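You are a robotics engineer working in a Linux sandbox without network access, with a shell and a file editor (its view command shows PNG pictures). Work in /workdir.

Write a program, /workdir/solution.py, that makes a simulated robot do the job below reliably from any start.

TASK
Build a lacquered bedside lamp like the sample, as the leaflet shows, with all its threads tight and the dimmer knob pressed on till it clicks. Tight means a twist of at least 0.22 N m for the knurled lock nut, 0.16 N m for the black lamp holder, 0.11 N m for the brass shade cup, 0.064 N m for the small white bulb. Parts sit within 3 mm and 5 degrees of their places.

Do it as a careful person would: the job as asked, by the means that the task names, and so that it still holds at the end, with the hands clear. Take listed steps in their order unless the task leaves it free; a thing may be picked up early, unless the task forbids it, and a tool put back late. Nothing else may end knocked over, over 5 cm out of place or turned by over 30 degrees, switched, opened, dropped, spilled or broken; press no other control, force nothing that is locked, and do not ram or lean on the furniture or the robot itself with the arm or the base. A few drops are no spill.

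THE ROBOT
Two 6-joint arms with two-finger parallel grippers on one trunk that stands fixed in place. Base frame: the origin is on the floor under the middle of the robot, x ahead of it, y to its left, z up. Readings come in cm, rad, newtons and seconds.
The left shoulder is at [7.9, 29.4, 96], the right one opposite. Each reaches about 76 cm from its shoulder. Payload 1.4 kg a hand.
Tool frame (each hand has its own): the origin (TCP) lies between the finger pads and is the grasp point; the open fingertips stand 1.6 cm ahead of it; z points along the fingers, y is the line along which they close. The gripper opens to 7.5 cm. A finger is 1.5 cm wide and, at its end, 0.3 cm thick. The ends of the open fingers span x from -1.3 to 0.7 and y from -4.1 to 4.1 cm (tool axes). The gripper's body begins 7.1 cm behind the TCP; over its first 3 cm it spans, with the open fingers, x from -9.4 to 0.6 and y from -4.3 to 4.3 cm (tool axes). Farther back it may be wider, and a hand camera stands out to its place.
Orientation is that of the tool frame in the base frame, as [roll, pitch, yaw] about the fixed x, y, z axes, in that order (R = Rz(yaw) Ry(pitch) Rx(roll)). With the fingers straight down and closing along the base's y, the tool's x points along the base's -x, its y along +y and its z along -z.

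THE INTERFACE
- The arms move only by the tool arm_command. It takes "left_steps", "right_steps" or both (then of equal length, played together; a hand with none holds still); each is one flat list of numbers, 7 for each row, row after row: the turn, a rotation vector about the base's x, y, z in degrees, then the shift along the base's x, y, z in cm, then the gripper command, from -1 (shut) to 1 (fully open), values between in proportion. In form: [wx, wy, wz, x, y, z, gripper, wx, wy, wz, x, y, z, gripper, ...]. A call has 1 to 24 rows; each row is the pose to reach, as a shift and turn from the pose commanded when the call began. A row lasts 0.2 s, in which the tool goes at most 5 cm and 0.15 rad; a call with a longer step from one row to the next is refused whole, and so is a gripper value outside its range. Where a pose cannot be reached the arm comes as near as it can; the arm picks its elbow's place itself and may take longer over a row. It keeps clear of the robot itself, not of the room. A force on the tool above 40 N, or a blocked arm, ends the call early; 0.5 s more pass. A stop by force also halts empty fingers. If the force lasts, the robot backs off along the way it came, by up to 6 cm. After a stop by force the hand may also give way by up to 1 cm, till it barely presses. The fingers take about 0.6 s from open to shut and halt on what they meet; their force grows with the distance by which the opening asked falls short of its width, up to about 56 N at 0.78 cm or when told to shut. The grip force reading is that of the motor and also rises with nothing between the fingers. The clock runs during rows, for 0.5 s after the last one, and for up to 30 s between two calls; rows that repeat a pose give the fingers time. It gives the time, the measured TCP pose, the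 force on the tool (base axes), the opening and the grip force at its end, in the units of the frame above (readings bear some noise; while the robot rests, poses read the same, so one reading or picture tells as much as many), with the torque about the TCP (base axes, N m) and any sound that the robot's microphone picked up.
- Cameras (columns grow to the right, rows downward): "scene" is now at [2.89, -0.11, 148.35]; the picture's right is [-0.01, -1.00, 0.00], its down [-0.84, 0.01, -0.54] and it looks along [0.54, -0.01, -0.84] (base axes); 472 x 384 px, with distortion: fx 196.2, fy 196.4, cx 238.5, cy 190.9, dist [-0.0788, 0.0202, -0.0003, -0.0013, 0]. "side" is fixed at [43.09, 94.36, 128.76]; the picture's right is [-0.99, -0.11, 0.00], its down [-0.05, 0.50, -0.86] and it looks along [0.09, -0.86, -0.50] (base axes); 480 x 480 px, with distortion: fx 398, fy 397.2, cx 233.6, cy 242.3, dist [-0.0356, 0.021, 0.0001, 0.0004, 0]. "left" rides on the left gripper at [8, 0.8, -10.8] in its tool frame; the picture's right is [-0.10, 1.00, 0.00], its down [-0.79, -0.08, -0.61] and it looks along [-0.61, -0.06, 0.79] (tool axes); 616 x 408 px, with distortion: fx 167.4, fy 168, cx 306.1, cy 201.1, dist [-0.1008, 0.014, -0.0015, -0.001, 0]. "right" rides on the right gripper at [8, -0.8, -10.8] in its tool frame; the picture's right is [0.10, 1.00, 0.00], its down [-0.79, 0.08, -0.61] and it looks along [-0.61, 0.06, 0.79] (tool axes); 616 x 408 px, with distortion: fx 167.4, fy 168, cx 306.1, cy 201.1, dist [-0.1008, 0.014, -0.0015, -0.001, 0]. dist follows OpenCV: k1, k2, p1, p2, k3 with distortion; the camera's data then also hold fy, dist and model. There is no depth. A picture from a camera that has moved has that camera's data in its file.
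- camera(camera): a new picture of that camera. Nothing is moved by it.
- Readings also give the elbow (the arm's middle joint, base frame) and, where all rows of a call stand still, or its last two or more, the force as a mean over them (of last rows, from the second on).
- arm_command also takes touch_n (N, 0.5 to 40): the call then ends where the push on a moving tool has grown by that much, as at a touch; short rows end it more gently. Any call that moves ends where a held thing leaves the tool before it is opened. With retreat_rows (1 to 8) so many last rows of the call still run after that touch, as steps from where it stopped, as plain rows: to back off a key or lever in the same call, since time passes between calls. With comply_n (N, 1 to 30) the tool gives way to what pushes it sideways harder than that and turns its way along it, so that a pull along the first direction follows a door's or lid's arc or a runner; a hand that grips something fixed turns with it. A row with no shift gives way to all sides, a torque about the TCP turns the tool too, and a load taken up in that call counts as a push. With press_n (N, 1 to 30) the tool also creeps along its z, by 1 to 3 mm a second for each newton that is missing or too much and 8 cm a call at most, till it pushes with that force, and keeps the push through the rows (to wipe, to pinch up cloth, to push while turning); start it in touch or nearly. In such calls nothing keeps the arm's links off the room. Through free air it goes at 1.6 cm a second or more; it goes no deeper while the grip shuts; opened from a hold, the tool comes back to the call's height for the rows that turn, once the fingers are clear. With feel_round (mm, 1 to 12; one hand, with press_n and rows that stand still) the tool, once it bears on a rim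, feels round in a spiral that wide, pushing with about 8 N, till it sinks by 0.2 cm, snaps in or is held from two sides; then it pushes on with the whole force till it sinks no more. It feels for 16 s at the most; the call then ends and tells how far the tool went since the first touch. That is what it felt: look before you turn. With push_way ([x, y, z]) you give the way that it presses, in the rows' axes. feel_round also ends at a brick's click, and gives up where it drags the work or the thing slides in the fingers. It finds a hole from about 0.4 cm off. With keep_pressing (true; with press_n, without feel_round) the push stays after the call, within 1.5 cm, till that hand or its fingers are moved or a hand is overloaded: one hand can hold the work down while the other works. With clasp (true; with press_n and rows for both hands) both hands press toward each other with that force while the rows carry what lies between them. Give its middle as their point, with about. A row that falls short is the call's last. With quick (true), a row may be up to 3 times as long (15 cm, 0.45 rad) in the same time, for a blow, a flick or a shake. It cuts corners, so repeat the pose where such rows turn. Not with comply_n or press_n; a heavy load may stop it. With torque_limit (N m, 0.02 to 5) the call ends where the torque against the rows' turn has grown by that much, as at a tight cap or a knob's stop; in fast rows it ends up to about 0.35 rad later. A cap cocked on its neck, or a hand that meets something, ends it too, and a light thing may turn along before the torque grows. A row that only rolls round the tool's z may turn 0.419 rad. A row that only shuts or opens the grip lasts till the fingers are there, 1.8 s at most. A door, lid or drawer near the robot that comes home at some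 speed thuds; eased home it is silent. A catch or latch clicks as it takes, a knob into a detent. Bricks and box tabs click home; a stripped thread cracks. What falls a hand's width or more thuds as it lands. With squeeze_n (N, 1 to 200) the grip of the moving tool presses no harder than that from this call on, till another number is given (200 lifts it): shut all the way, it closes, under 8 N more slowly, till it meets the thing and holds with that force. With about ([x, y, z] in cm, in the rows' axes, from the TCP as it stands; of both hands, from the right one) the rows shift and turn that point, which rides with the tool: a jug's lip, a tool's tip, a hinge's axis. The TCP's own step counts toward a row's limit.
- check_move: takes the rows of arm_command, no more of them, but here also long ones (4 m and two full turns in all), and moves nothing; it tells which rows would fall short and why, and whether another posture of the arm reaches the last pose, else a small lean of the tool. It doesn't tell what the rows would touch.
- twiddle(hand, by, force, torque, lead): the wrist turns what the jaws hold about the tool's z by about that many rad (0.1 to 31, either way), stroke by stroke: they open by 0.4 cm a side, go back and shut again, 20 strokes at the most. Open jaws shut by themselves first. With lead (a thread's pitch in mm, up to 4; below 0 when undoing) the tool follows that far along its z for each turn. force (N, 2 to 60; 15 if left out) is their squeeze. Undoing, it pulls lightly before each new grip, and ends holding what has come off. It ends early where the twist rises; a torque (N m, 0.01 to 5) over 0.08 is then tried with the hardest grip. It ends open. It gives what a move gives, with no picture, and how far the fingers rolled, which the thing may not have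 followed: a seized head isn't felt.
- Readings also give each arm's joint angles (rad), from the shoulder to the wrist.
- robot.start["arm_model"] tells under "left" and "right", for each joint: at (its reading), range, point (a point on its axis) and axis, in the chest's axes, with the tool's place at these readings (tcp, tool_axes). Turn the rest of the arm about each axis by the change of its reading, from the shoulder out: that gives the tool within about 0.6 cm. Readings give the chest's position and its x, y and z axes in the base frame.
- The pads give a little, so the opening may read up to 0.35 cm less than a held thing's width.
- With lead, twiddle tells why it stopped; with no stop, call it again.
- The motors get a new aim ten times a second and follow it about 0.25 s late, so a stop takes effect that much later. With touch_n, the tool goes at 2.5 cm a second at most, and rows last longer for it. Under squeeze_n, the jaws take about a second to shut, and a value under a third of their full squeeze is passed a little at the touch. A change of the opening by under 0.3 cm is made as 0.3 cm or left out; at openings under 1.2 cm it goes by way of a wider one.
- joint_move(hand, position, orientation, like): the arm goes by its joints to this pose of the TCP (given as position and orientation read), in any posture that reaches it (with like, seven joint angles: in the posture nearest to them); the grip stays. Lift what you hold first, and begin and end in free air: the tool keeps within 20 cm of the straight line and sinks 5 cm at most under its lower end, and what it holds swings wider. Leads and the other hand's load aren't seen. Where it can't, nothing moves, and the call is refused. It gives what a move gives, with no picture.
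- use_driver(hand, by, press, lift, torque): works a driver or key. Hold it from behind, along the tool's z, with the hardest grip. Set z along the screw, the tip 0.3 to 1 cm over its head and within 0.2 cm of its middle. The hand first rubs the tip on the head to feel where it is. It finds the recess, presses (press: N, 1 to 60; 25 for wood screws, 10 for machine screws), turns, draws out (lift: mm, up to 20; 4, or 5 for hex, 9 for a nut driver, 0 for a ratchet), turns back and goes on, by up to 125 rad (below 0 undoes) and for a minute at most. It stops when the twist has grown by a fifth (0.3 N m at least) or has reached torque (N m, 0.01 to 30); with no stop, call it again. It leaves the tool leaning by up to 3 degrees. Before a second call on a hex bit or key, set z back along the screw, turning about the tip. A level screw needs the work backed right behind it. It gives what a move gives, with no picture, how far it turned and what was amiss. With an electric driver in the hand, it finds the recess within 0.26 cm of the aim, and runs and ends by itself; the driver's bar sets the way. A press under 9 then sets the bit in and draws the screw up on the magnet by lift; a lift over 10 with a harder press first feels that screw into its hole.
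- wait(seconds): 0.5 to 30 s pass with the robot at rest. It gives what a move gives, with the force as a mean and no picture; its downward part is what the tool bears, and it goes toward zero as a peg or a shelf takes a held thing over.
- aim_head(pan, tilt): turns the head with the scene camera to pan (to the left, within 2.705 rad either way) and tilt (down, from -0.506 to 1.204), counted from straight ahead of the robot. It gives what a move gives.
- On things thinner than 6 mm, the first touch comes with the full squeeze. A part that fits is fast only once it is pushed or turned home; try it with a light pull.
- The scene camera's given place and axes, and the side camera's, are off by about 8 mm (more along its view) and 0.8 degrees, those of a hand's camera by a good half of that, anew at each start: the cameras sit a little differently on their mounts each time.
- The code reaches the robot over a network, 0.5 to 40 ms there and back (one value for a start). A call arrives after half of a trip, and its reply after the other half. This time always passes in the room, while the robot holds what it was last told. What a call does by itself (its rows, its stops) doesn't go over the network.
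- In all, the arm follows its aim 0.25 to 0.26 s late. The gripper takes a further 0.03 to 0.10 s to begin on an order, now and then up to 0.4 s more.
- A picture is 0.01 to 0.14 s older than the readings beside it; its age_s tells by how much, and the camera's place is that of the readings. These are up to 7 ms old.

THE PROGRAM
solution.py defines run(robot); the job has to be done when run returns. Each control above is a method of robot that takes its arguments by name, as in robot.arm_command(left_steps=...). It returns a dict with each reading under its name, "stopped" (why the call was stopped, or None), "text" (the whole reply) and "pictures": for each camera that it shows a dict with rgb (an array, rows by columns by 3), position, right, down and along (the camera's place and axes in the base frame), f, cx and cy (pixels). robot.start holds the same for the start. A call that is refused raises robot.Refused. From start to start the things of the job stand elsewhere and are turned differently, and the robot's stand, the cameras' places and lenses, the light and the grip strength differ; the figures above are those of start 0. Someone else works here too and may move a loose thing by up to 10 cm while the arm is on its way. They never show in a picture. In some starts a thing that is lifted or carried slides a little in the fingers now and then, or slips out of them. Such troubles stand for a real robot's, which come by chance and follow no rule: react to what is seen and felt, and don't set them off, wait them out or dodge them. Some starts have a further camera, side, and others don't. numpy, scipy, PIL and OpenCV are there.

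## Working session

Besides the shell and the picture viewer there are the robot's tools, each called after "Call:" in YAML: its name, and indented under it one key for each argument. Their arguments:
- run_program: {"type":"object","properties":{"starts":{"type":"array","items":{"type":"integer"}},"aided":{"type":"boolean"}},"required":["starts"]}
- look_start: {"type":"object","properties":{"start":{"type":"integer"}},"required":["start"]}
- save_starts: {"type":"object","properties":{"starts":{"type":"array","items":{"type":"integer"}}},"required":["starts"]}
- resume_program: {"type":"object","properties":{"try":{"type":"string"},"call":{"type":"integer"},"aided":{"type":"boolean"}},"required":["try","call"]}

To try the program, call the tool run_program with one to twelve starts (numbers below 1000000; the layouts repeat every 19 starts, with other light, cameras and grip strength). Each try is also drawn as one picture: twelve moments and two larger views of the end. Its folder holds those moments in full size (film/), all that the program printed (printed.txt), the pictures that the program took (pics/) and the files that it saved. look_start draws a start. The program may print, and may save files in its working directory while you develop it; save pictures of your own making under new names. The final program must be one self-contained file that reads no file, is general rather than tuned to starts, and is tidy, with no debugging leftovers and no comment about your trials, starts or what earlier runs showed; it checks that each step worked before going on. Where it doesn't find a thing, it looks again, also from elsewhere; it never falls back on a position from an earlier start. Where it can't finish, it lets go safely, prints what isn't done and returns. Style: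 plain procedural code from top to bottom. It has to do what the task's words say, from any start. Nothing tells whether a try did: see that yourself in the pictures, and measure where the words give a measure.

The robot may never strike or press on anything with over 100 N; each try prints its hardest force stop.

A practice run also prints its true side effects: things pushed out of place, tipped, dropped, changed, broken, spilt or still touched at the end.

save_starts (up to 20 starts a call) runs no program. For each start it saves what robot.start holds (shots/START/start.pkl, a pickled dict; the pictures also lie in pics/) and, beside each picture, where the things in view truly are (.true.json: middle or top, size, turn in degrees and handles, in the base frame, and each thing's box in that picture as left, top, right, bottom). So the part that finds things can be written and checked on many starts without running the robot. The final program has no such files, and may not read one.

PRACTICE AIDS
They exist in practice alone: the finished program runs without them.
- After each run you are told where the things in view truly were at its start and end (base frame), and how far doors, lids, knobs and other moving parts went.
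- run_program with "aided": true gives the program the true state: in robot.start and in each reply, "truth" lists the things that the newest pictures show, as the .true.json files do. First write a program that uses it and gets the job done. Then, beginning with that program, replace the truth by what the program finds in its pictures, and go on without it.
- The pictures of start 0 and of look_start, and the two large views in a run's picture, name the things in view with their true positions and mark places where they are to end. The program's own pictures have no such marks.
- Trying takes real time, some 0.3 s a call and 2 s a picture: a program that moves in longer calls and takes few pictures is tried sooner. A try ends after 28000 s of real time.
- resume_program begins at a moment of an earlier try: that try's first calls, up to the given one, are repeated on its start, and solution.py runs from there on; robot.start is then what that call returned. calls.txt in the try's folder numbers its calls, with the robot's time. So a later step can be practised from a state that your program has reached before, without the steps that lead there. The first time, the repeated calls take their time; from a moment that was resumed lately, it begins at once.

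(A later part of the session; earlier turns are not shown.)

```bash
cd /workdir && cat src/10_motion.py src/20_belief.py
```

```text
import contextlib

import cv2
import numpy as np
from scipy.optimize import linear_sum_assignment
from scipy.spatial.transform import Rotation

# ---------------------------------------------------------------- geometry

UP = np.array([0.0, 0.0, 1.0])


def turn(vector):
    return cv2.Rodrigues(np.asarray(vector, float))[0]


def turn_of(matrix):
    return Rotation.from_matrix(matrix).as_rotvec()


def frame(position=(0, 0, 0), rotation=np.eye(3)):
    result = np.eye(4)
    result[:3, :3], result[:3, 3] = rotation, position
    return result


def turn_about(point, vector):
    rotation = turn(vector)
    return frame(point - rotation @ point, rotation)


def apply(pose, points):
    return np.asarray(points) @ pose[:3, :3].T + pose[:3, 3]


def raised(pose, height):
    return frame(height * UP) @ pose


def level_way(heading):
    return np.array([np.cos(np.radians(heading)), np.sin(np.radians(heading)), 0])


def heading_of(way):
    return np.degrees(np.arctan2(way[1], way[0]))


def wrapped(angle):
    return (angle + 180) % 360 - 180


def hand_pose(position, tilt, heading):
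    """Tool frame with level jaws whose fingers lean from straight down toward the heading."""
    rotation = Rotation.from_euler("ZY", [heading, -tilt], degrees=True).as_matrix()
    return frame(position, rotation @ np.diag([-1.0, 1.0, -1.0]))


# ---------------------------------------------------------------- arm model

HANDS = ("left", "right")
JOINTS = [0, 1, 3, 4, 5, 6]
# How far each joint trails its command, going forward and going back; the shoulder as when it bears 10 N m.
FRICTION = np.array([[0.006, 0.020, 0.015, 0.020, 0.012, 0.012], [0.006, 0.025, 0.020, 0.020, 0.012, 0.012]])
STIFFNESS = np.array([80, 80, 80, 10, 10, 10])
GEAR_PLAY = 0.002
ARM = {}
STATE = {}
BELIEF = {}


def chain(hand, q, stand=np.eye(4)):
    """Tool frame, joint axes and points on them for the joint angles q."""
    arm = ARM[hand]
    pose = stand @ arm["chest"]
    axes, points = np.zeros((6, 3)), np.zeros((6, 3))
    for k in range(6):
        axes[k], points[k] = pose[:3, :3] @ arm["axis"][k], apply(pose, arm["point"][k])
        pose = pose @ turn_about(arm["point"][k], arm["axis"][k] * (q[k] - arm["at"][k]))
    return pose @ arm["tool"], axes, points


def solve(hand, goal, q, stand=np.eye(4), offset=0.0, margin=0.0):
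    """Joint angles near q that put the tool at the goal frame, or None."""
    low, high = ARM[hand]["range"].T
    for _ in range(25):
        tool, axes, points = chain(hand, q + offset, stand)
        error = np.r_[goal[:3, 3] - tool[:3, 3], 20 * turn_of(goal[:3, :3] @ tool[:3, :3].T)]
        if np.linalg.norm(error) < 0.002:
            return q
        jacobian = np.c_[np.cross(axes, tool[:3, 3] - points), 20 * axes].T
        step = np.linalg.solve(jacobian.T @ jacobian + 0.2 * np.eye(6), jacobian.T @ error)
        q = np.clip(q + step / max(1, np.abs(step).max() / 0.5), low + margin, high - margin)
    return None


def read(reply):
    """Takes over the readings of a reply."""
    STATE["reply"] = reply
    STATE["heard"] += str(reply.get("heard") or "")
    for hand, arm in ARM.items():
        rotation = Rotation.from_euler("xyz", reply[hand + "_orientation"]).as_matrix()
        coarse = np.array(reply[hand + "_joint angles"])[JOINTS]
        fine = solve(hand, frame(reply[hand + "_position"], rotation), coarse)
        motor = coarse if fine is None else fine
        arm["way"] = np.clip(arm["way"] + (motor - arm["motor"]) / GEAR_PLAY, -1, 1)
        arm["motor"], arm["width"] = motor, reply[hand + "_width"]


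def set_up_arms(robot):
    STATE.update(robot=robot, heard="", busy="left", retries=0, chance=np.random.default_rng(0))
    start = robot.start
    for hand in HANDS:
        model = start["arm_model"][hand]
        at, axis = np.array(model["at"])[JOINTS], np.array(model["axis"])[JOINTS]
        ARM[hand] = dict(
            at=at, axis=axis / np.linalg.norm(axis, axis=1, keepdims=True),
            point=np.array(model["point"])[JOINTS], range=np.array(model["range"])[JOINTS],
            chest=frame(start["chest position"], np.array(start["chest axes"]).T),
            tool=frame(model["tcp"], Rotation.from_matrix(np.array(model["tool_axes"]).T).as_matrix()),
            motor=at, command=at, way=np.zeros(6), grip=1.0, friction=np.ones((2, 6)))
    read(start)


# ---------------------------------------------------------------- what is known of the robot and the things

def value(name):
    return BELIEF["mean"][BELIEF["names"] == name]


def drop_unknown(name):
    keep = BELIEF["names"] != name
    BELIEF.update(names=BELIEF["names"][keep], mean=BELIEF["mean"][keep], cov=BELIEF["cov"][np.ix_(keep, keep)])


def add_unknown(name, sigma, mean=0.0):
    """Adds six numbers that the pictures are to tell, or starts them afresh."""
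    drop_unknown(name)
    cov = np.pad(BELIEF["cov"], (0, 6))
    cov[-6:, -6:] = np.diag((np.asarray(sigma, float) + 1e-4) ** 2)
    BELIEF.update(names=np.r_[BELIEF["names"], [name] * 6], mean=np.r_[BELIEF["mean"], np.zeros(6) + mean], cov=cov)


def loosen(name, sigma):
    """Allows for a change of about sigma in an unknown since it was last seen."""
    chosen = BELIEF["names"] == name
    BELIEF["cov"][chosen, chosen] += np.square(sigma)


def reset_belief():
    STATE.update(postures=0, calibrated=False, clutter=[])
    THINGS.clear()
    BELIEF.update(names=np.array([], str), mean=np.zeros(0), cov=np.zeros((0, 0)))
    add_unknown("scene mount", [0.8, 0.8, 1.2, 0.015, 0.015, 0.015])
    for hand in HANDS:
        ARM[hand]["wobble"] = None
        add_unknown(hand + " offset", [0.02, 0.02, 0.02, 0.04, 0.04, 0.04])
        add_unknown(hand + " play", [0.001] * 6, [-0.002, -0.0005, 0, -0.001, -0.0015, -0.001])
        add_unknown(hand + " sag", [0, 0.001, 0.001, 0.004, 0.004, 0.004], [0, 0.001, 0.001, 0.004, 0.005, 0.005])
        add_unknown(hand + " stand", [0.8, 0.8, 1.0, 0.012, 0.012, 0.005])
        add_unknown(hand + " mount", [0.5, 0.5, 0.5, 0.01, 0.01, 0.01])


def nudged(pose, name):
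    """The pose, shifted and turned about its own origin by the unknown of that name."""
    six = value(name)
    return frame(pose[:3, 3] + six[:3], turn(six[3:]) @ pose[:3, :3])


def twists(name, point, axes=np.eye(3)):
    """How space moves for a small change of each unknown, if the named one shifts and turns it at the point."""
    result = np.zeros((6, len(BELIEF["mean"])))
    result[:, BELIEF["names"] == name] = np.block([[axes, np.cross(point, axes.T).T], [0 * axes, axes]])
    return result


def stand_of(hand):
    shoulder = frame(apply(ARM[hand]["chest"], ARM[hand]["point"][0]))
    return nudged(shoulder, hand + " stand") @ np.linalg.inv(shoulder)


def joint_loads(hand, q):
    """The torques that an arm's own weight puts on its joints."""
    tool, axes, points = chain(hand, q)
    load = np.zeros(6)
    for mass, place, joints in ((1.4, points[1:3].mean(0), 2), (1.0, points[2:4].mean(0), 3),
                                (0.9, points[4], 4), (0.8, apply(tool, [0, 0, -9]), 6)):
        load[:joints] -= 0.098 * mass * (np.cross(place - points, UP) * axes).sum(1)[:joints]
    return load


def error_terms(hand, q, way):
    """The weights with which the unknowns of an arm add to its joint readings."""
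    return {hand + " offset": np.ones(6), hand + " play": way, hand + " sag": joint_loads(hand, q)}


def joint_error(terms):
    return sum(value(name) * weight for name, weight in terms.items())


def posture(hand):
    """All that tells where an arm is now. Each new posture has a small error of its own, its wobble."""
    arm = ARM[hand]
    if arm["wobble"] is None or np.abs(arm["motor"] - arm["wobble at"]).max() > 0.1:
        STATE["postures"] += 1
        arm["wobble"], arm["wobble at"] = f"wobble {STATE['postures']}", arm["motor"]
        add_unknown(arm["wobble"], [0.001, 0.0007, 0.0007, 0.0012, 0.0015, 0.0012])
    terms = {**error_terms(hand, arm["motor"], arm["way"]), arm["wobble"]: np.ones(6)}
    return dict(motor=arm["motor"], width=arm["width"], terms=terms)


def forget_wobbles():
    for name in set(BELIEF["names"]) - {arm["wobble"] for arm in ARM.values()}:
        if name.startswith("wobble"):
            drop_unknown(name)


def true_tool(hand, state):
    """The true tool frame in that posture, and how the unknowns move it."""
    tool, axes, points = chain(hand, state["motor"] + joint_error(state["terms"]), stand_of(hand))
    motion = twists(hand + " stand", points[0])
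    for name, weight in state["terms"].items():
        motion[:, BELIEF["names"] == name] = np.c_[np.cross(points, axes), axes].T * weight
    return tool, motion


def tool_now(hand):
    return true_tool(hand, posture(hand))[0]


def reach(hand, goal, seed, margin=0.04):
    """The motor angles near the seed that truly put the tool at the goal frame, or None."""
    for _ in range(2):
        if seed is not None:
            seed = solve(hand, goal, seed, stand_of(hand), joint_error(error_terms(hand, seed, 0)), margin)
    return seed


# ---------------------------------------------------------------- the parts

TABLE = 74.0
# Colour and outline of each kind of thing: convex pieces, each as (radius, height) pairs about the thing's axis.
KINDS = {
    "cone": ("red", [[(2.93, 0), (2.88, 0.7), (2.33, 1.24), (1.39, 1.79)]]),
    "disc": ("yellow", [[(2.39, 0), (2.41, 0.8)]]),
    "spacer": ("yellow", [[(1.29, 0), (1.28, 0.72)]]),
    "vase": ("black", [[(1.64, 0), (2.76, 0.67), (2.76, 1.77), (1.36, 3.16)]]),
    "neck": ("green", [[(1.85, 0), (1.86, 0.72), (1.57, 1.07), (0.99, 1.37)]]),
    "nut": ("yellow", [[(1.5, 0), (1.5, 0.8)]]),
    "holder": ("black", [[(1.55, 0), (1.6, 1.15)], [(1.2, 1.15), (1.16, 3.3)]]),
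    "cup": ("yellow", [[(2.84, 0), (2.82, 1.32)]]),
    "bulb": ("white", [[(0.7, 1.5), (1.2, 2.5), (1.33, 3.4), (1.3, 4.4), (1.0, 5.2), (0.5, 5.6)], [(0.58, 0), (0.58, 1.5)]]),
    "shade": ("yellow", [[(2.51, 0), (2.56, 7.7)]]),
    "knob": ("yellow", [[(1.03, 0), (0.98, 1.1)]]),
    "pin": ("grey", [[(0.3, 0), (0.3, 0.65)]]),
    "crown": ("black", [[(2.82, 0.7), (2.89, 1.38), (2.37, 1.73), (1.42, 2.08)], [(2.2, 0), (2.2, 0.7)]]),
    "base": ("red", [[(6.68, 0), (6.76, 1.67), (6.09, 2.28), (4.5, 2.51)], [(0.5, 2.6), (0.5, 19.5)]]),
    "sample": ("red", [[(6.68, 0), (6.76, 1.67), (6.09, 2.28), (4.5, 2.51)], [(2.9, 2.6), (2.9, 31.0)]]),
}
KINDS.update({colour + " bead": (colour, [[(1.29, 0), (1.82, 0.21), (2.06, 0.82), (2.04, 1.17), (1.81, 1.45), (1.01, 1.77)]])
              for colour in ("red", "green", "blue")})
EITHER_WAY_UP = ("disc", "spacer", "red bead", "green bead", "blue bead", "nut", "cup", "shade", "knob")
# The parts in the order of building. Their levels, like all heights on the lamp, are counted from the foot of its base.
PARTS = [("cone", 2.5), ("disc", 4.3), ("green bead", 5.2), ("spacer", 7.0), ("vase", 7.8), ("spacer", 11.0), ("red bead", 11.8),
         ("disc", 13.6), ("blue bead", 14.5), ("neck", 16.3), ("nut", 17.7), ("holder", 18.75), ("cup", 20.0), ("bulb", 20.8),
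         ("shade", 20.4), ("crown", 27.5), ("knob", 2.6)]
ROD_TOP, HOLDER_TOP = 19.5, 22.2
THINGS = []
CIRCLE = np.array([[np.cos(a), np.sin(a), 0] for a in np.linspace(0, 2 * np.pi, 48, endpoint=False)])
# One finger with the jaws shut, and the gripper's body, wrist and camera, as corners in the tool frame.
FINGER = np.array([[0.7, 0, 1.6], [0.7, 0.3, 1.6], [-0.5, 0, 1.6], [-0.5, 0.3, 1.6],
                   [0.7, 0, -5], [0.7, 2.4, -5], [-5.5, 0, -4], [-5.5, 2.4, -4]])
BODY = [np.array([[x, y, z] for x, z in profile for y in (-half_width, half_width)]) for half_width, profile in (
    (4.6, [(0.8, -5), (-7, -5), (-9.4, -6.8), (-9.4, -10.1), (0.8, -10.1)]),
    (3.2, [(-1.2, -10), (-7.6, -10), (-7.6, -19), (-1.2, -19)]),
    (2.3, [(8.8, -10.4), (10.0, -12.1), (8.2, -13.5), (7.0, -11.6)]))]


def clouds(kind):
    return [np.vstack([CIRCLE * radius + UP * height for radius, height in piece]) for piece in KINDS[kind][1]]


def fingers(width):
    return [(FINGER + [0, width / 2, 0]) * [1, side, 1] for side in (1, -1)]


def lying_bulb(middle, heading):
    """The frame of the bulb as it lies on the table with the middle of its glass there and its cap toward the heading."""
    return frame([*middle[:2], TABLE + 1.3], turn(heading * UP) @ turn([0, -np.pi / 2, 0])) @ frame([0, 0, -3.6])


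def upside_down(kind, pose):
    return pose @ frame(height_of(kind) * UP, turn([0, np.pi, 0]))


def put(thing, pose, sigma, on="table"):
    """Starts the estimate of a thing's pose afresh: on the table, on the lamp's base or in a hand, in the frame of that."""
    thing.update(anchor=pose, on=on)
    add_unknown(thing["name"], sigma)


def lose(thing):
    thing.update(anchor=None, on="table")
    drop_unknown(thing["name"])


def pose_of(thing):
    return nudged(thing["anchor"], thing["name"])


def first(kind):
    return next((thing for thing in THINGS if thing["kind"] == kind), None)


def placed_things():
    return [thing for thing in THINGS if (first("base") if thing["on"] == "base" else thing)["anchor"] is not None]


def held_thing(hand):
    return next((thing for thing in THINGS if thing["on"] == hand), None)


def radius_of(kind):
    return max(radius for piece in KINDS[kind][1] for radius, _ in piece)


def height_of(kind):
    return max(height for piece in KINDS[kind][1] for _, height in piece)


def points_of(thing, pose):
    return apply(pose, np.vstack(clouds(thing["kind"])))


def carrier_of(thing, tools=None):
    """The frame of what a thing is on, now or with the tools as given, and how the unknowns move it."""
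    if thing["on"] in HANDS:
        return tools[thing["on"]] if tools else true_tool(thing["on"], posture(thing["on"]))
    return room_pose(first("base")) if thing["on"] == "base" else (np.eye(4), 0)


def room_pose(thing, tools=None):
    """A thing's frame in the room, and how the unknowns move it."""
    carrier, motion = carrier_of(thing, tools)
    pose = carrier @ pose_of(thing)
    return pose, motion + twists(thing["name"], pose[:3, 3], carrier[:3, :3])


def on_lamp(height, offset=0):
    """A point at a height over the foot of the lamp's base, on its axis or offset from that."""
    return apply(room_pose(first("base"))[0], height * UP + offset)


def off_axis(pose):
    return np.linalg.norm((pose[:3, 3] - on_lamp(0))[:2])


def obstacles(leave_out=()):
    """Everything that stands on the table, as upright cylinders: x, y, radius, and the heights of top and bottom."""
    result = list(STATE["clutter"])
    for thing in placed_things():
        if thing["on"] not in HANDS and thing["name"] not in leave_out:
            for cloud in clouds(thing["kind"]):
                points = apply(room_pose(thing)[0], cloud)
                middle = points[:, :2].mean(0)
                result.append([*middle, np.linalg.norm(points[:, :2] - middle, axis=1).max(), points[:, 2].max(), TABLE])
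    return np.array(result).reshape(-1, 5)


def room_around(point, cylinders):
    return (np.linalg.norm(point[:2] - cylinders[:, :2], axis=1) - cylinders[:, 2]).min(initial=99)
```

```bash
cd /workdir && cat src/40_moves.py
```

```text
# ---------------------------------------------------------------- moving the arms

class Trouble(Exception):
    """A step has not gone as it should."""


def send(hand, commands, **options):
    """Plays a list of motor commands."""
    arm = ARM[hand]
    rows, last = [], arm["command"]
    for q in commands:
        before, after = chain(hand, last)[0], chain(hand, q)[0]
        count = int(max(np.linalg.norm(after[:3, 3] - before[:3, 3]) / 4.6,
                        np.linalg.norm(turn_of(after[:3, :3] @ before[:3, :3].T)) / 0.14)) + 1
        rows += list(np.linspace(last, q, count + 1)[1:])
        last = q
    for batch in np.array_split(rows, (len(rows) + 23) // 24):
        origin, steps = chain(hand, arm["command"])[0], []
        for q in batch:
            pose = chain(hand, q)[0]
            steps += [*np.degrees(turn_of(pose[:3, :3] @ origin[:3, :3].T)), *(pose[:3, 3] - origin[:3, 3]), arm["grip"]]
        try:
            reply = STATE["robot"].arm_command(**{hand + "_steps": [float(number) for number in steps]}, **options)
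        except STATE["robot"].Refused as refusal:
            raise Trouble(f"a move was refused: {refusal}") from refusal
        read(reply)
        arm["command"] = batch[-1]
        if reply["stopped"] or "out of reach" in reply["text"]:
            for each in HANDS if reply["stopped"] else [hand]:
                hold_still(each)
            raise Trouble(reply["stopped"] or f"the {hand} arm fell short of its place")


def hold_still(hand):
    """After a call that ended early: sees to it that the commanded pose is the one that the arm is in."""
    arm, reply = ARM[hand], STATE["reply"]
    arm["command"], arm["adrift"] = arm["motor"], True
    with contextlib.suppress(STATE["robot"].Refused):
        read(STATE["robot"].joint_move(hand=hand, position=list(reply[hand + "_position"]),
                                       orientation=list(reply[hand + "_orientation"]), like=list(reply[hand + "_joint angles"])))
        arm["adrift"] = False


def usual_friction(hand, q):
    """How far the joints usually trail their commands in a posture. The shoulder's friction grows with its load."""
    return FRICTION * [1, 0.4 + 0.06 * abs(joint_loads(hand, q)[1]), 1, 1, 1, 1]


def lead(hand, q, step):
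    """By how much the commands have to lead the joints for them to move that way against their friction."""
    forward, backward = ARM[hand]["friction"] * usual_friction(hand, q)
    return np.where(step > 0, forward, -backward)


def pushing(hand, force, point=(0, 0, 0)):
    """By how much the commands have to lead the joints for a point of the tool to push with that force."""
    tool, axes, points = chain(hand, ARM[hand]["motor"])
    return np.cross(axes, apply(tool, point) - points) @ force / 100 / STIFFNESS


def follow(hand, path, weight=0):
    """Sets the jaws as they are wanted, then takes the arm along a list of motor angles, bearing down with a weight."""
    arm, push = ARM[hand], pushing(hand, -weight * UP)
    last, commands = arm["motor"], [arm["command"]]
    for q in path:
        moving = np.abs(q - last) > 0.0008
        commands.append(np.where(moving, q + lead(hand, q, q - last) + push, commands[-1]))
        last = np.where(moving, q, last)
    send(hand, commands + commands[-1:])


def eased(count):
    return (1 - np.cos(np.arange(1, count + 1) * np.pi / count)) / 2


def row_count(before, after, pace):
    distance, angle = np.linalg.norm(after[:3, 3] - before[:3, 3]), np.linalg.norm(turn_of(after[:3, :3] @ before[:3, :3].T))
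    return int(max(distance / 2.8, angle / 0.08) / pace) + 3


def sweep(hand, a, b):
    """A smooth path from one posture to another."""
    count = max(row_count(chain(hand, a)[0], chain(hand, b)[0], 1.0), int(np.abs(b - a).max() / 0.08) + 3)
    return a + eased(count)[:, None] * (b - a)


def trace(hand, poses, weight=0):
    """Takes the tool through a list of frames."""
    path = [ARM[hand]["motor"]]
    for pose in poses:
        path.append(reach(hand, pose, path[-1], 0.025))
        if path[-1] is None:
            raise Trouble(f"the {hand} arm cannot reach along its way")
    follow(hand, path[1:], weight)


def glide(hand, goal, pace=0.5):
    """Takes the tool to a frame along a straight line."""
    start = tool_now(hand)
    shift, twist = goal[:3, 3] - start[:3, 3], turn_of(goal[:3, :3] @ start[:3, :3].T)
    trace(hand, [frame(start[:3, 3] + share * shift, turn(share * twist) @ start[:3, :3])
                 for share in eased(row_count(start, goal, pace))])


def back_off(hand):
    glide(hand, tool_now(hand) @ frame([0, 0, -6]))


def relax(hand):
    """Commands the posture that the arm is in, so that friction holds it and it does not creep."""
    send(hand, [ARM[hand]["motor"]])


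def settle(hand, point, goal, across, upright, tries=14):
    """Brings a point that rides with the tool near enough to the goal, with as few joints as will do.

    Joints jump when they break loose, so for a small step a joint backs off and comes again. Friction holds the others."""
    arm, scale = ARM[hand], 1 / np.array([across, across, upright])
    for _ in range(tries):
        place = apply(tool_now(hand), point)
        error = (goal - place) * scale
        log("    settle", goal - place, (arm["command"] - arm["motor"]) * 1000, level=2)  #D
        if max(np.hypot(*error[:2]), abs(error[2])) < 1:
            return True
        _, axes, points = chain(hand, arm["motor"])
        levers = np.cross(axes, place - points) * scale
        for joints in ([3], [4], [3, 4], [1], [1, 3], [1, 4], [1, 3, 4]):
            step = np.zeros(6)
            step[joints] = np.linalg.lstsq(levers[joints].T, error, rcond=None)[0]
            if np.linalg.norm(error - step @ levers) < 0.7:
                break
        moving, small = step != 0, (step != 0) & (np.abs(step) < 0.5 * FRICTION[0])
        way, target = np.where(small, 1, np.sign(step)), arm["motor"] + step
        command = target + moving * lead(hand, target, way)
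        back = np.where(small, target + 1.9 * lead(hand, target, -way), arm["motor"])
        send(hand, [back, back] * int(small.any()) + [(back + 3 * command) / 4, command, command])
        shares = way * (command - arm["motor"]) / usual_friction(hand, target)
        for k in joints:
            entry = int(way[k] < 0), k
            arm["friction"][entry] += 0.3 * (np.clip(shares[entry], *((0.8, 1.3) if k == 1 else (0.5, 1.8))) - arm["friction"][entry])
    return False


def arc_up(hand, point):
    """The way of a point that the shoulder alone lifts by 1 cm."""
    _, axes, points = chain(hand, ARM[hand]["motor"])
    way = np.cross(axes[1], point - points[1])
    return way / way[2]


def sink(hand, depth):
    """Lowers the tool by the shoulder alone, which bears only lightly on whatever is in the way."""
    arm = ARM[hand]
    tool, axes, points = chain(hand, arm["motor"])
    step = -depth / np.cross(axes[1], tool[:3, 3] - points[1])[2] * np.eye(6)[1]
    command = arm["motor"] + lead(hand, arm["motor"], step) * np.eye(6)[1]
    send(hand, [command + share * step for share in (0, 0.4, 0.8, 1, 1)])


def bear_down(hand, weight):
    """Presses the tool down on what it grips or touches."""
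    if weight:
        send(hand, ARM[hand]["motor"] + np.outer([0.25, 0.5, 0.75, 1, 1], pushing(hand, -weight * UP)))


def wiggle(hand):
    """Circles the wrist's commands, so that a thing that bears lightly on a rim slides about on it."""
    arm = ARM[hand]
    middle = arm["command"] + [0, 0, 0, 0.012, 0, 0]
    circle = [middle + min(1, 0.4 + angle / 8) * np.array([0, 0, 0, 0.04 * np.sin(angle), 0.03 * np.cos(angle), 0])
              for angle in np.arange(0, 13, np.pi / 3)]
    send(hand, circle + [arm["command"]])


def grip_for(width):
    return float(np.clip(width / 3.75 - 1, -1, 1))


def set_jaws(hand, width, **options):
    """Opens or shuts the fingers to a width."""
    arm = ARM[hand]
    if np.abs(arm["command"] - arm["motor"]).max() > 0.005:
        relax(hand)
    arm["grip"] = grip_for(width)
    send(hand, [arm["command"]] * 2, **options)


# ---------------------------------------------------------------- keeping clear

def spread(corners, count):
    """Points along all lines between the corners."""
    a, b = np.triu_indices(len(corners), 1)
    return np.vstack([corners, *np.linspace(corners[a], corners[b], count + 2)[1:-1]])


def hand_points(hand, width):
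    """Points all over a hand and what it holds, in the tool frame."""
    pieces = [spread(piece, 4) for piece in fingers(width)] + [spread(piece, 2) for piece in BODY]
    for thing in placed_things():
        if thing["on"] == hand:
            pieces += [apply(pose_of(thing), cloud[::4]) for cloud in clouds(thing["kind"])]
    return np.vstack(pieces)


def arm_cylinders(hand, q):
    """Upright cylinders that hold an arm in this posture."""
    tool, _, joints = chain(hand, q + value(hand + " offset"), stand_of(hand))
    places = np.vstack([apply(tool, [[0, 0, 0], [-2, 0, -4], [-4.5, 0, -8], [8.9, 0, -12]]), joints[4:], np.linspace(joints[1], joints[3], 8),
                        np.linspace(joints[2], joints[3], 5)])
    radii = np.r_[4, 5, 5.5, 2.5, np.full(len(places) - 4, 5.0)]
    return np.c_[places[:, :2], radii, places[:, 2] + radii, places[:, 2] - radii]


def other(hand):
    return HANDS[hand == "left"]


def gap_to(hand, q, points, cylinders, floor):
    """How far an arm in this posture keeps from the cylinders and a floor."""
    tool, _, joints = chain(hand, q + value(hand + " offset"), stand_of(hand))
    spine = np.vstack([np.linspace(joints[k], joints[k + 1], count) for k, count in ((2, 8), (3, 3), (4, 3))])
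    places = np.vstack([apply(tool, points), spine])
    thickness = np.repeat([0, 4.5, 5.8], [len(points), 8, 6])
    beside = np.hypot(places[:, :1] - cylinders[:, 0], places[:, 1:2] - cylinders[:, 1]) - cylinders[:, 2]
    beyond = np.maximum(places[:, 2:] - cylinders[:, 3], cylinders[:, 4] - places[:, 2:])
    gaps = np.minimum(np.maximum(beside, beyond).min(1, initial=99), places[:, 2] - floor)
    return (gaps - thickness).min()


def body_gap(hand, tool, points):
    """How far a hand in this frame keeps from its shoulder and the robot's trunk."""
    places = apply(tool, points)
    offsets = places - apply(ARM[hand]["chest"], ARM[hand]["point"][0])
    from_shoulder = np.maximum(np.hypot(*offsets.T[:2]) - 15, offsets[:, 2] - 5)
    return min(from_shoulder.min(), (places[:, ::2] - [17.5, 88]).max(1).min())


def clearance(hand, q, points, cylinders, floor=TABLE):
    return min(gap_to(hand, q, points, cylinders, floor), body_gap(hand, chain(hand, q)[0], points))


def find_way(hand, goal, room):
    """Postures from the present one to the goal with a clear way between them, or None."""
    arm, cylinders = ARM[hand], np.vstack([obstacles(), arm_cylinders(other(hand), ARM[other(hand)]["motor"])])
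    start, points = arm["motor"], hand_points(hand, max(arm["width"], 3.75 * (arm["grip"] + 1)))
    ends = [(chain(hand, q)[0][:3, 3], clearance(hand, q, points, cylinders) - 0.3) for q in (start, goal)]

    def is_open(a, b):
        for q in np.linspace(a, b, int(np.abs(b - a).max() / 0.035) + 3)[1:-1]:
            place = chain(hand, q)[0][:3, 3]
            if clearance(hand, q, points, cylinders) < min(room, *(gap + 0.2 * np.linalg.norm(place - end) for end, gap in ends)):
                return False
        return True

    if is_open(start, goal):
        return [start, goal]
    chance, (low, high) = STATE["chance"], arm["range"].T
    scatter = chance.uniform(0.1, 0.7, (600, 1)) * chance.normal(size=(600, 6)) * [0.5, 1, 1, 0.7, 0.3, 0.1]
    vias = np.clip(start + chance.uniform(size=(600, 1)) * (goal - start) + scatter, low + [0.1, 0.1, 0.5, 0.1, 0.5, 0.1], high - 0.1)
    for via in sorted(vias, key=lambda q: np.linalg.norm(q - start) + np.linalg.norm(q - goal)):
        x, _, z = chain(hand, via)[0][:3, 3]
        if x > 20 and z < 125 and clearance(hand, via, points, cylinders) > room and is_open(via, goal) and is_open(start, via):
            log("    via", chain(hand, via)[0][:3, 3], level=2)  #D
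            return [start, via, goal]
    return None


def arms_gap(hand, goal):
    return gap_to(hand, goal, hand_points(hand, 7.5), arm_cylinders(other(hand), ARM[other(hand)]["motor"]), 0)


def travel(hand, goal, room=3.0):
    """Takes an arm to a posture along a clear way; for the working arm the other one makes room."""
    if goal is None:
        raise Trouble(f"the {hand} arm cannot reach its place")
    way = find_way(hand, goal, room) if arms_gap(hand, goal) > 1 else None
    if way is None and hand == STATE["busy"]:
        park(other(hand))
    if way is None and arms_gap(hand, goal) > 1:
        way = find_way(hand, goal, room) or find_way(hand, goal, 1.0)
    if way is None:
        raise Trouble(f"the {hand} arm finds no clear way")
    follow(hand, [q for a, b in zip(way, way[1:]) for q in sweep(hand, a, b)])
    if ARM[hand].get("adrift"):
        hold_still(hand)


def shoulder_bearing(hand, point):
    """The heading from an arm's shoulder to a point, in degrees."""
    return heading_of(point - apply(ARM[hand]["chest"], ARM[hand]["point"][0]))


def hand_heading(hand):
    return wrapped(heading_of(tool_now(hand)[:3, 1]) - 90)


def side_of(hand):
    return 1 if hand == "left" else -1


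def within_reach(hand, goal):
    return np.linalg.norm(apply(goal, [-4, 0, -13]) - apply(ARM[hand]["chest"], ARM[hand]["point"][1])) < 63


def posture_for(hand, goal):
    """Motor angles for a tool frame with the elbow up, or None."""
    return reach(hand, goal, np.array([-np.radians(shoulder_bearing(hand, goal[:3, 3])), 0.9, 1.3, 0.5, 1.57, 0]))


def side_pose(hand, x, y, z, tilt, heading):
    """A tool frame as given for the left hand, mirrored for the right one."""
    return hand_pose([x, y * side_of(hand), z], tilt, heading * side_of(hand))


def parking_posture(hand):
    return posture_for(hand, side_pose(hand, 22, 42, 99, 10, -15))


def is_parked(hand):
    return np.abs(parking_posture(hand) - ARM[hand]["motor"]).max() < 0.15


def park(hand):
    if not is_parked(hand):
        travel(hand, parking_posture(hand))
```

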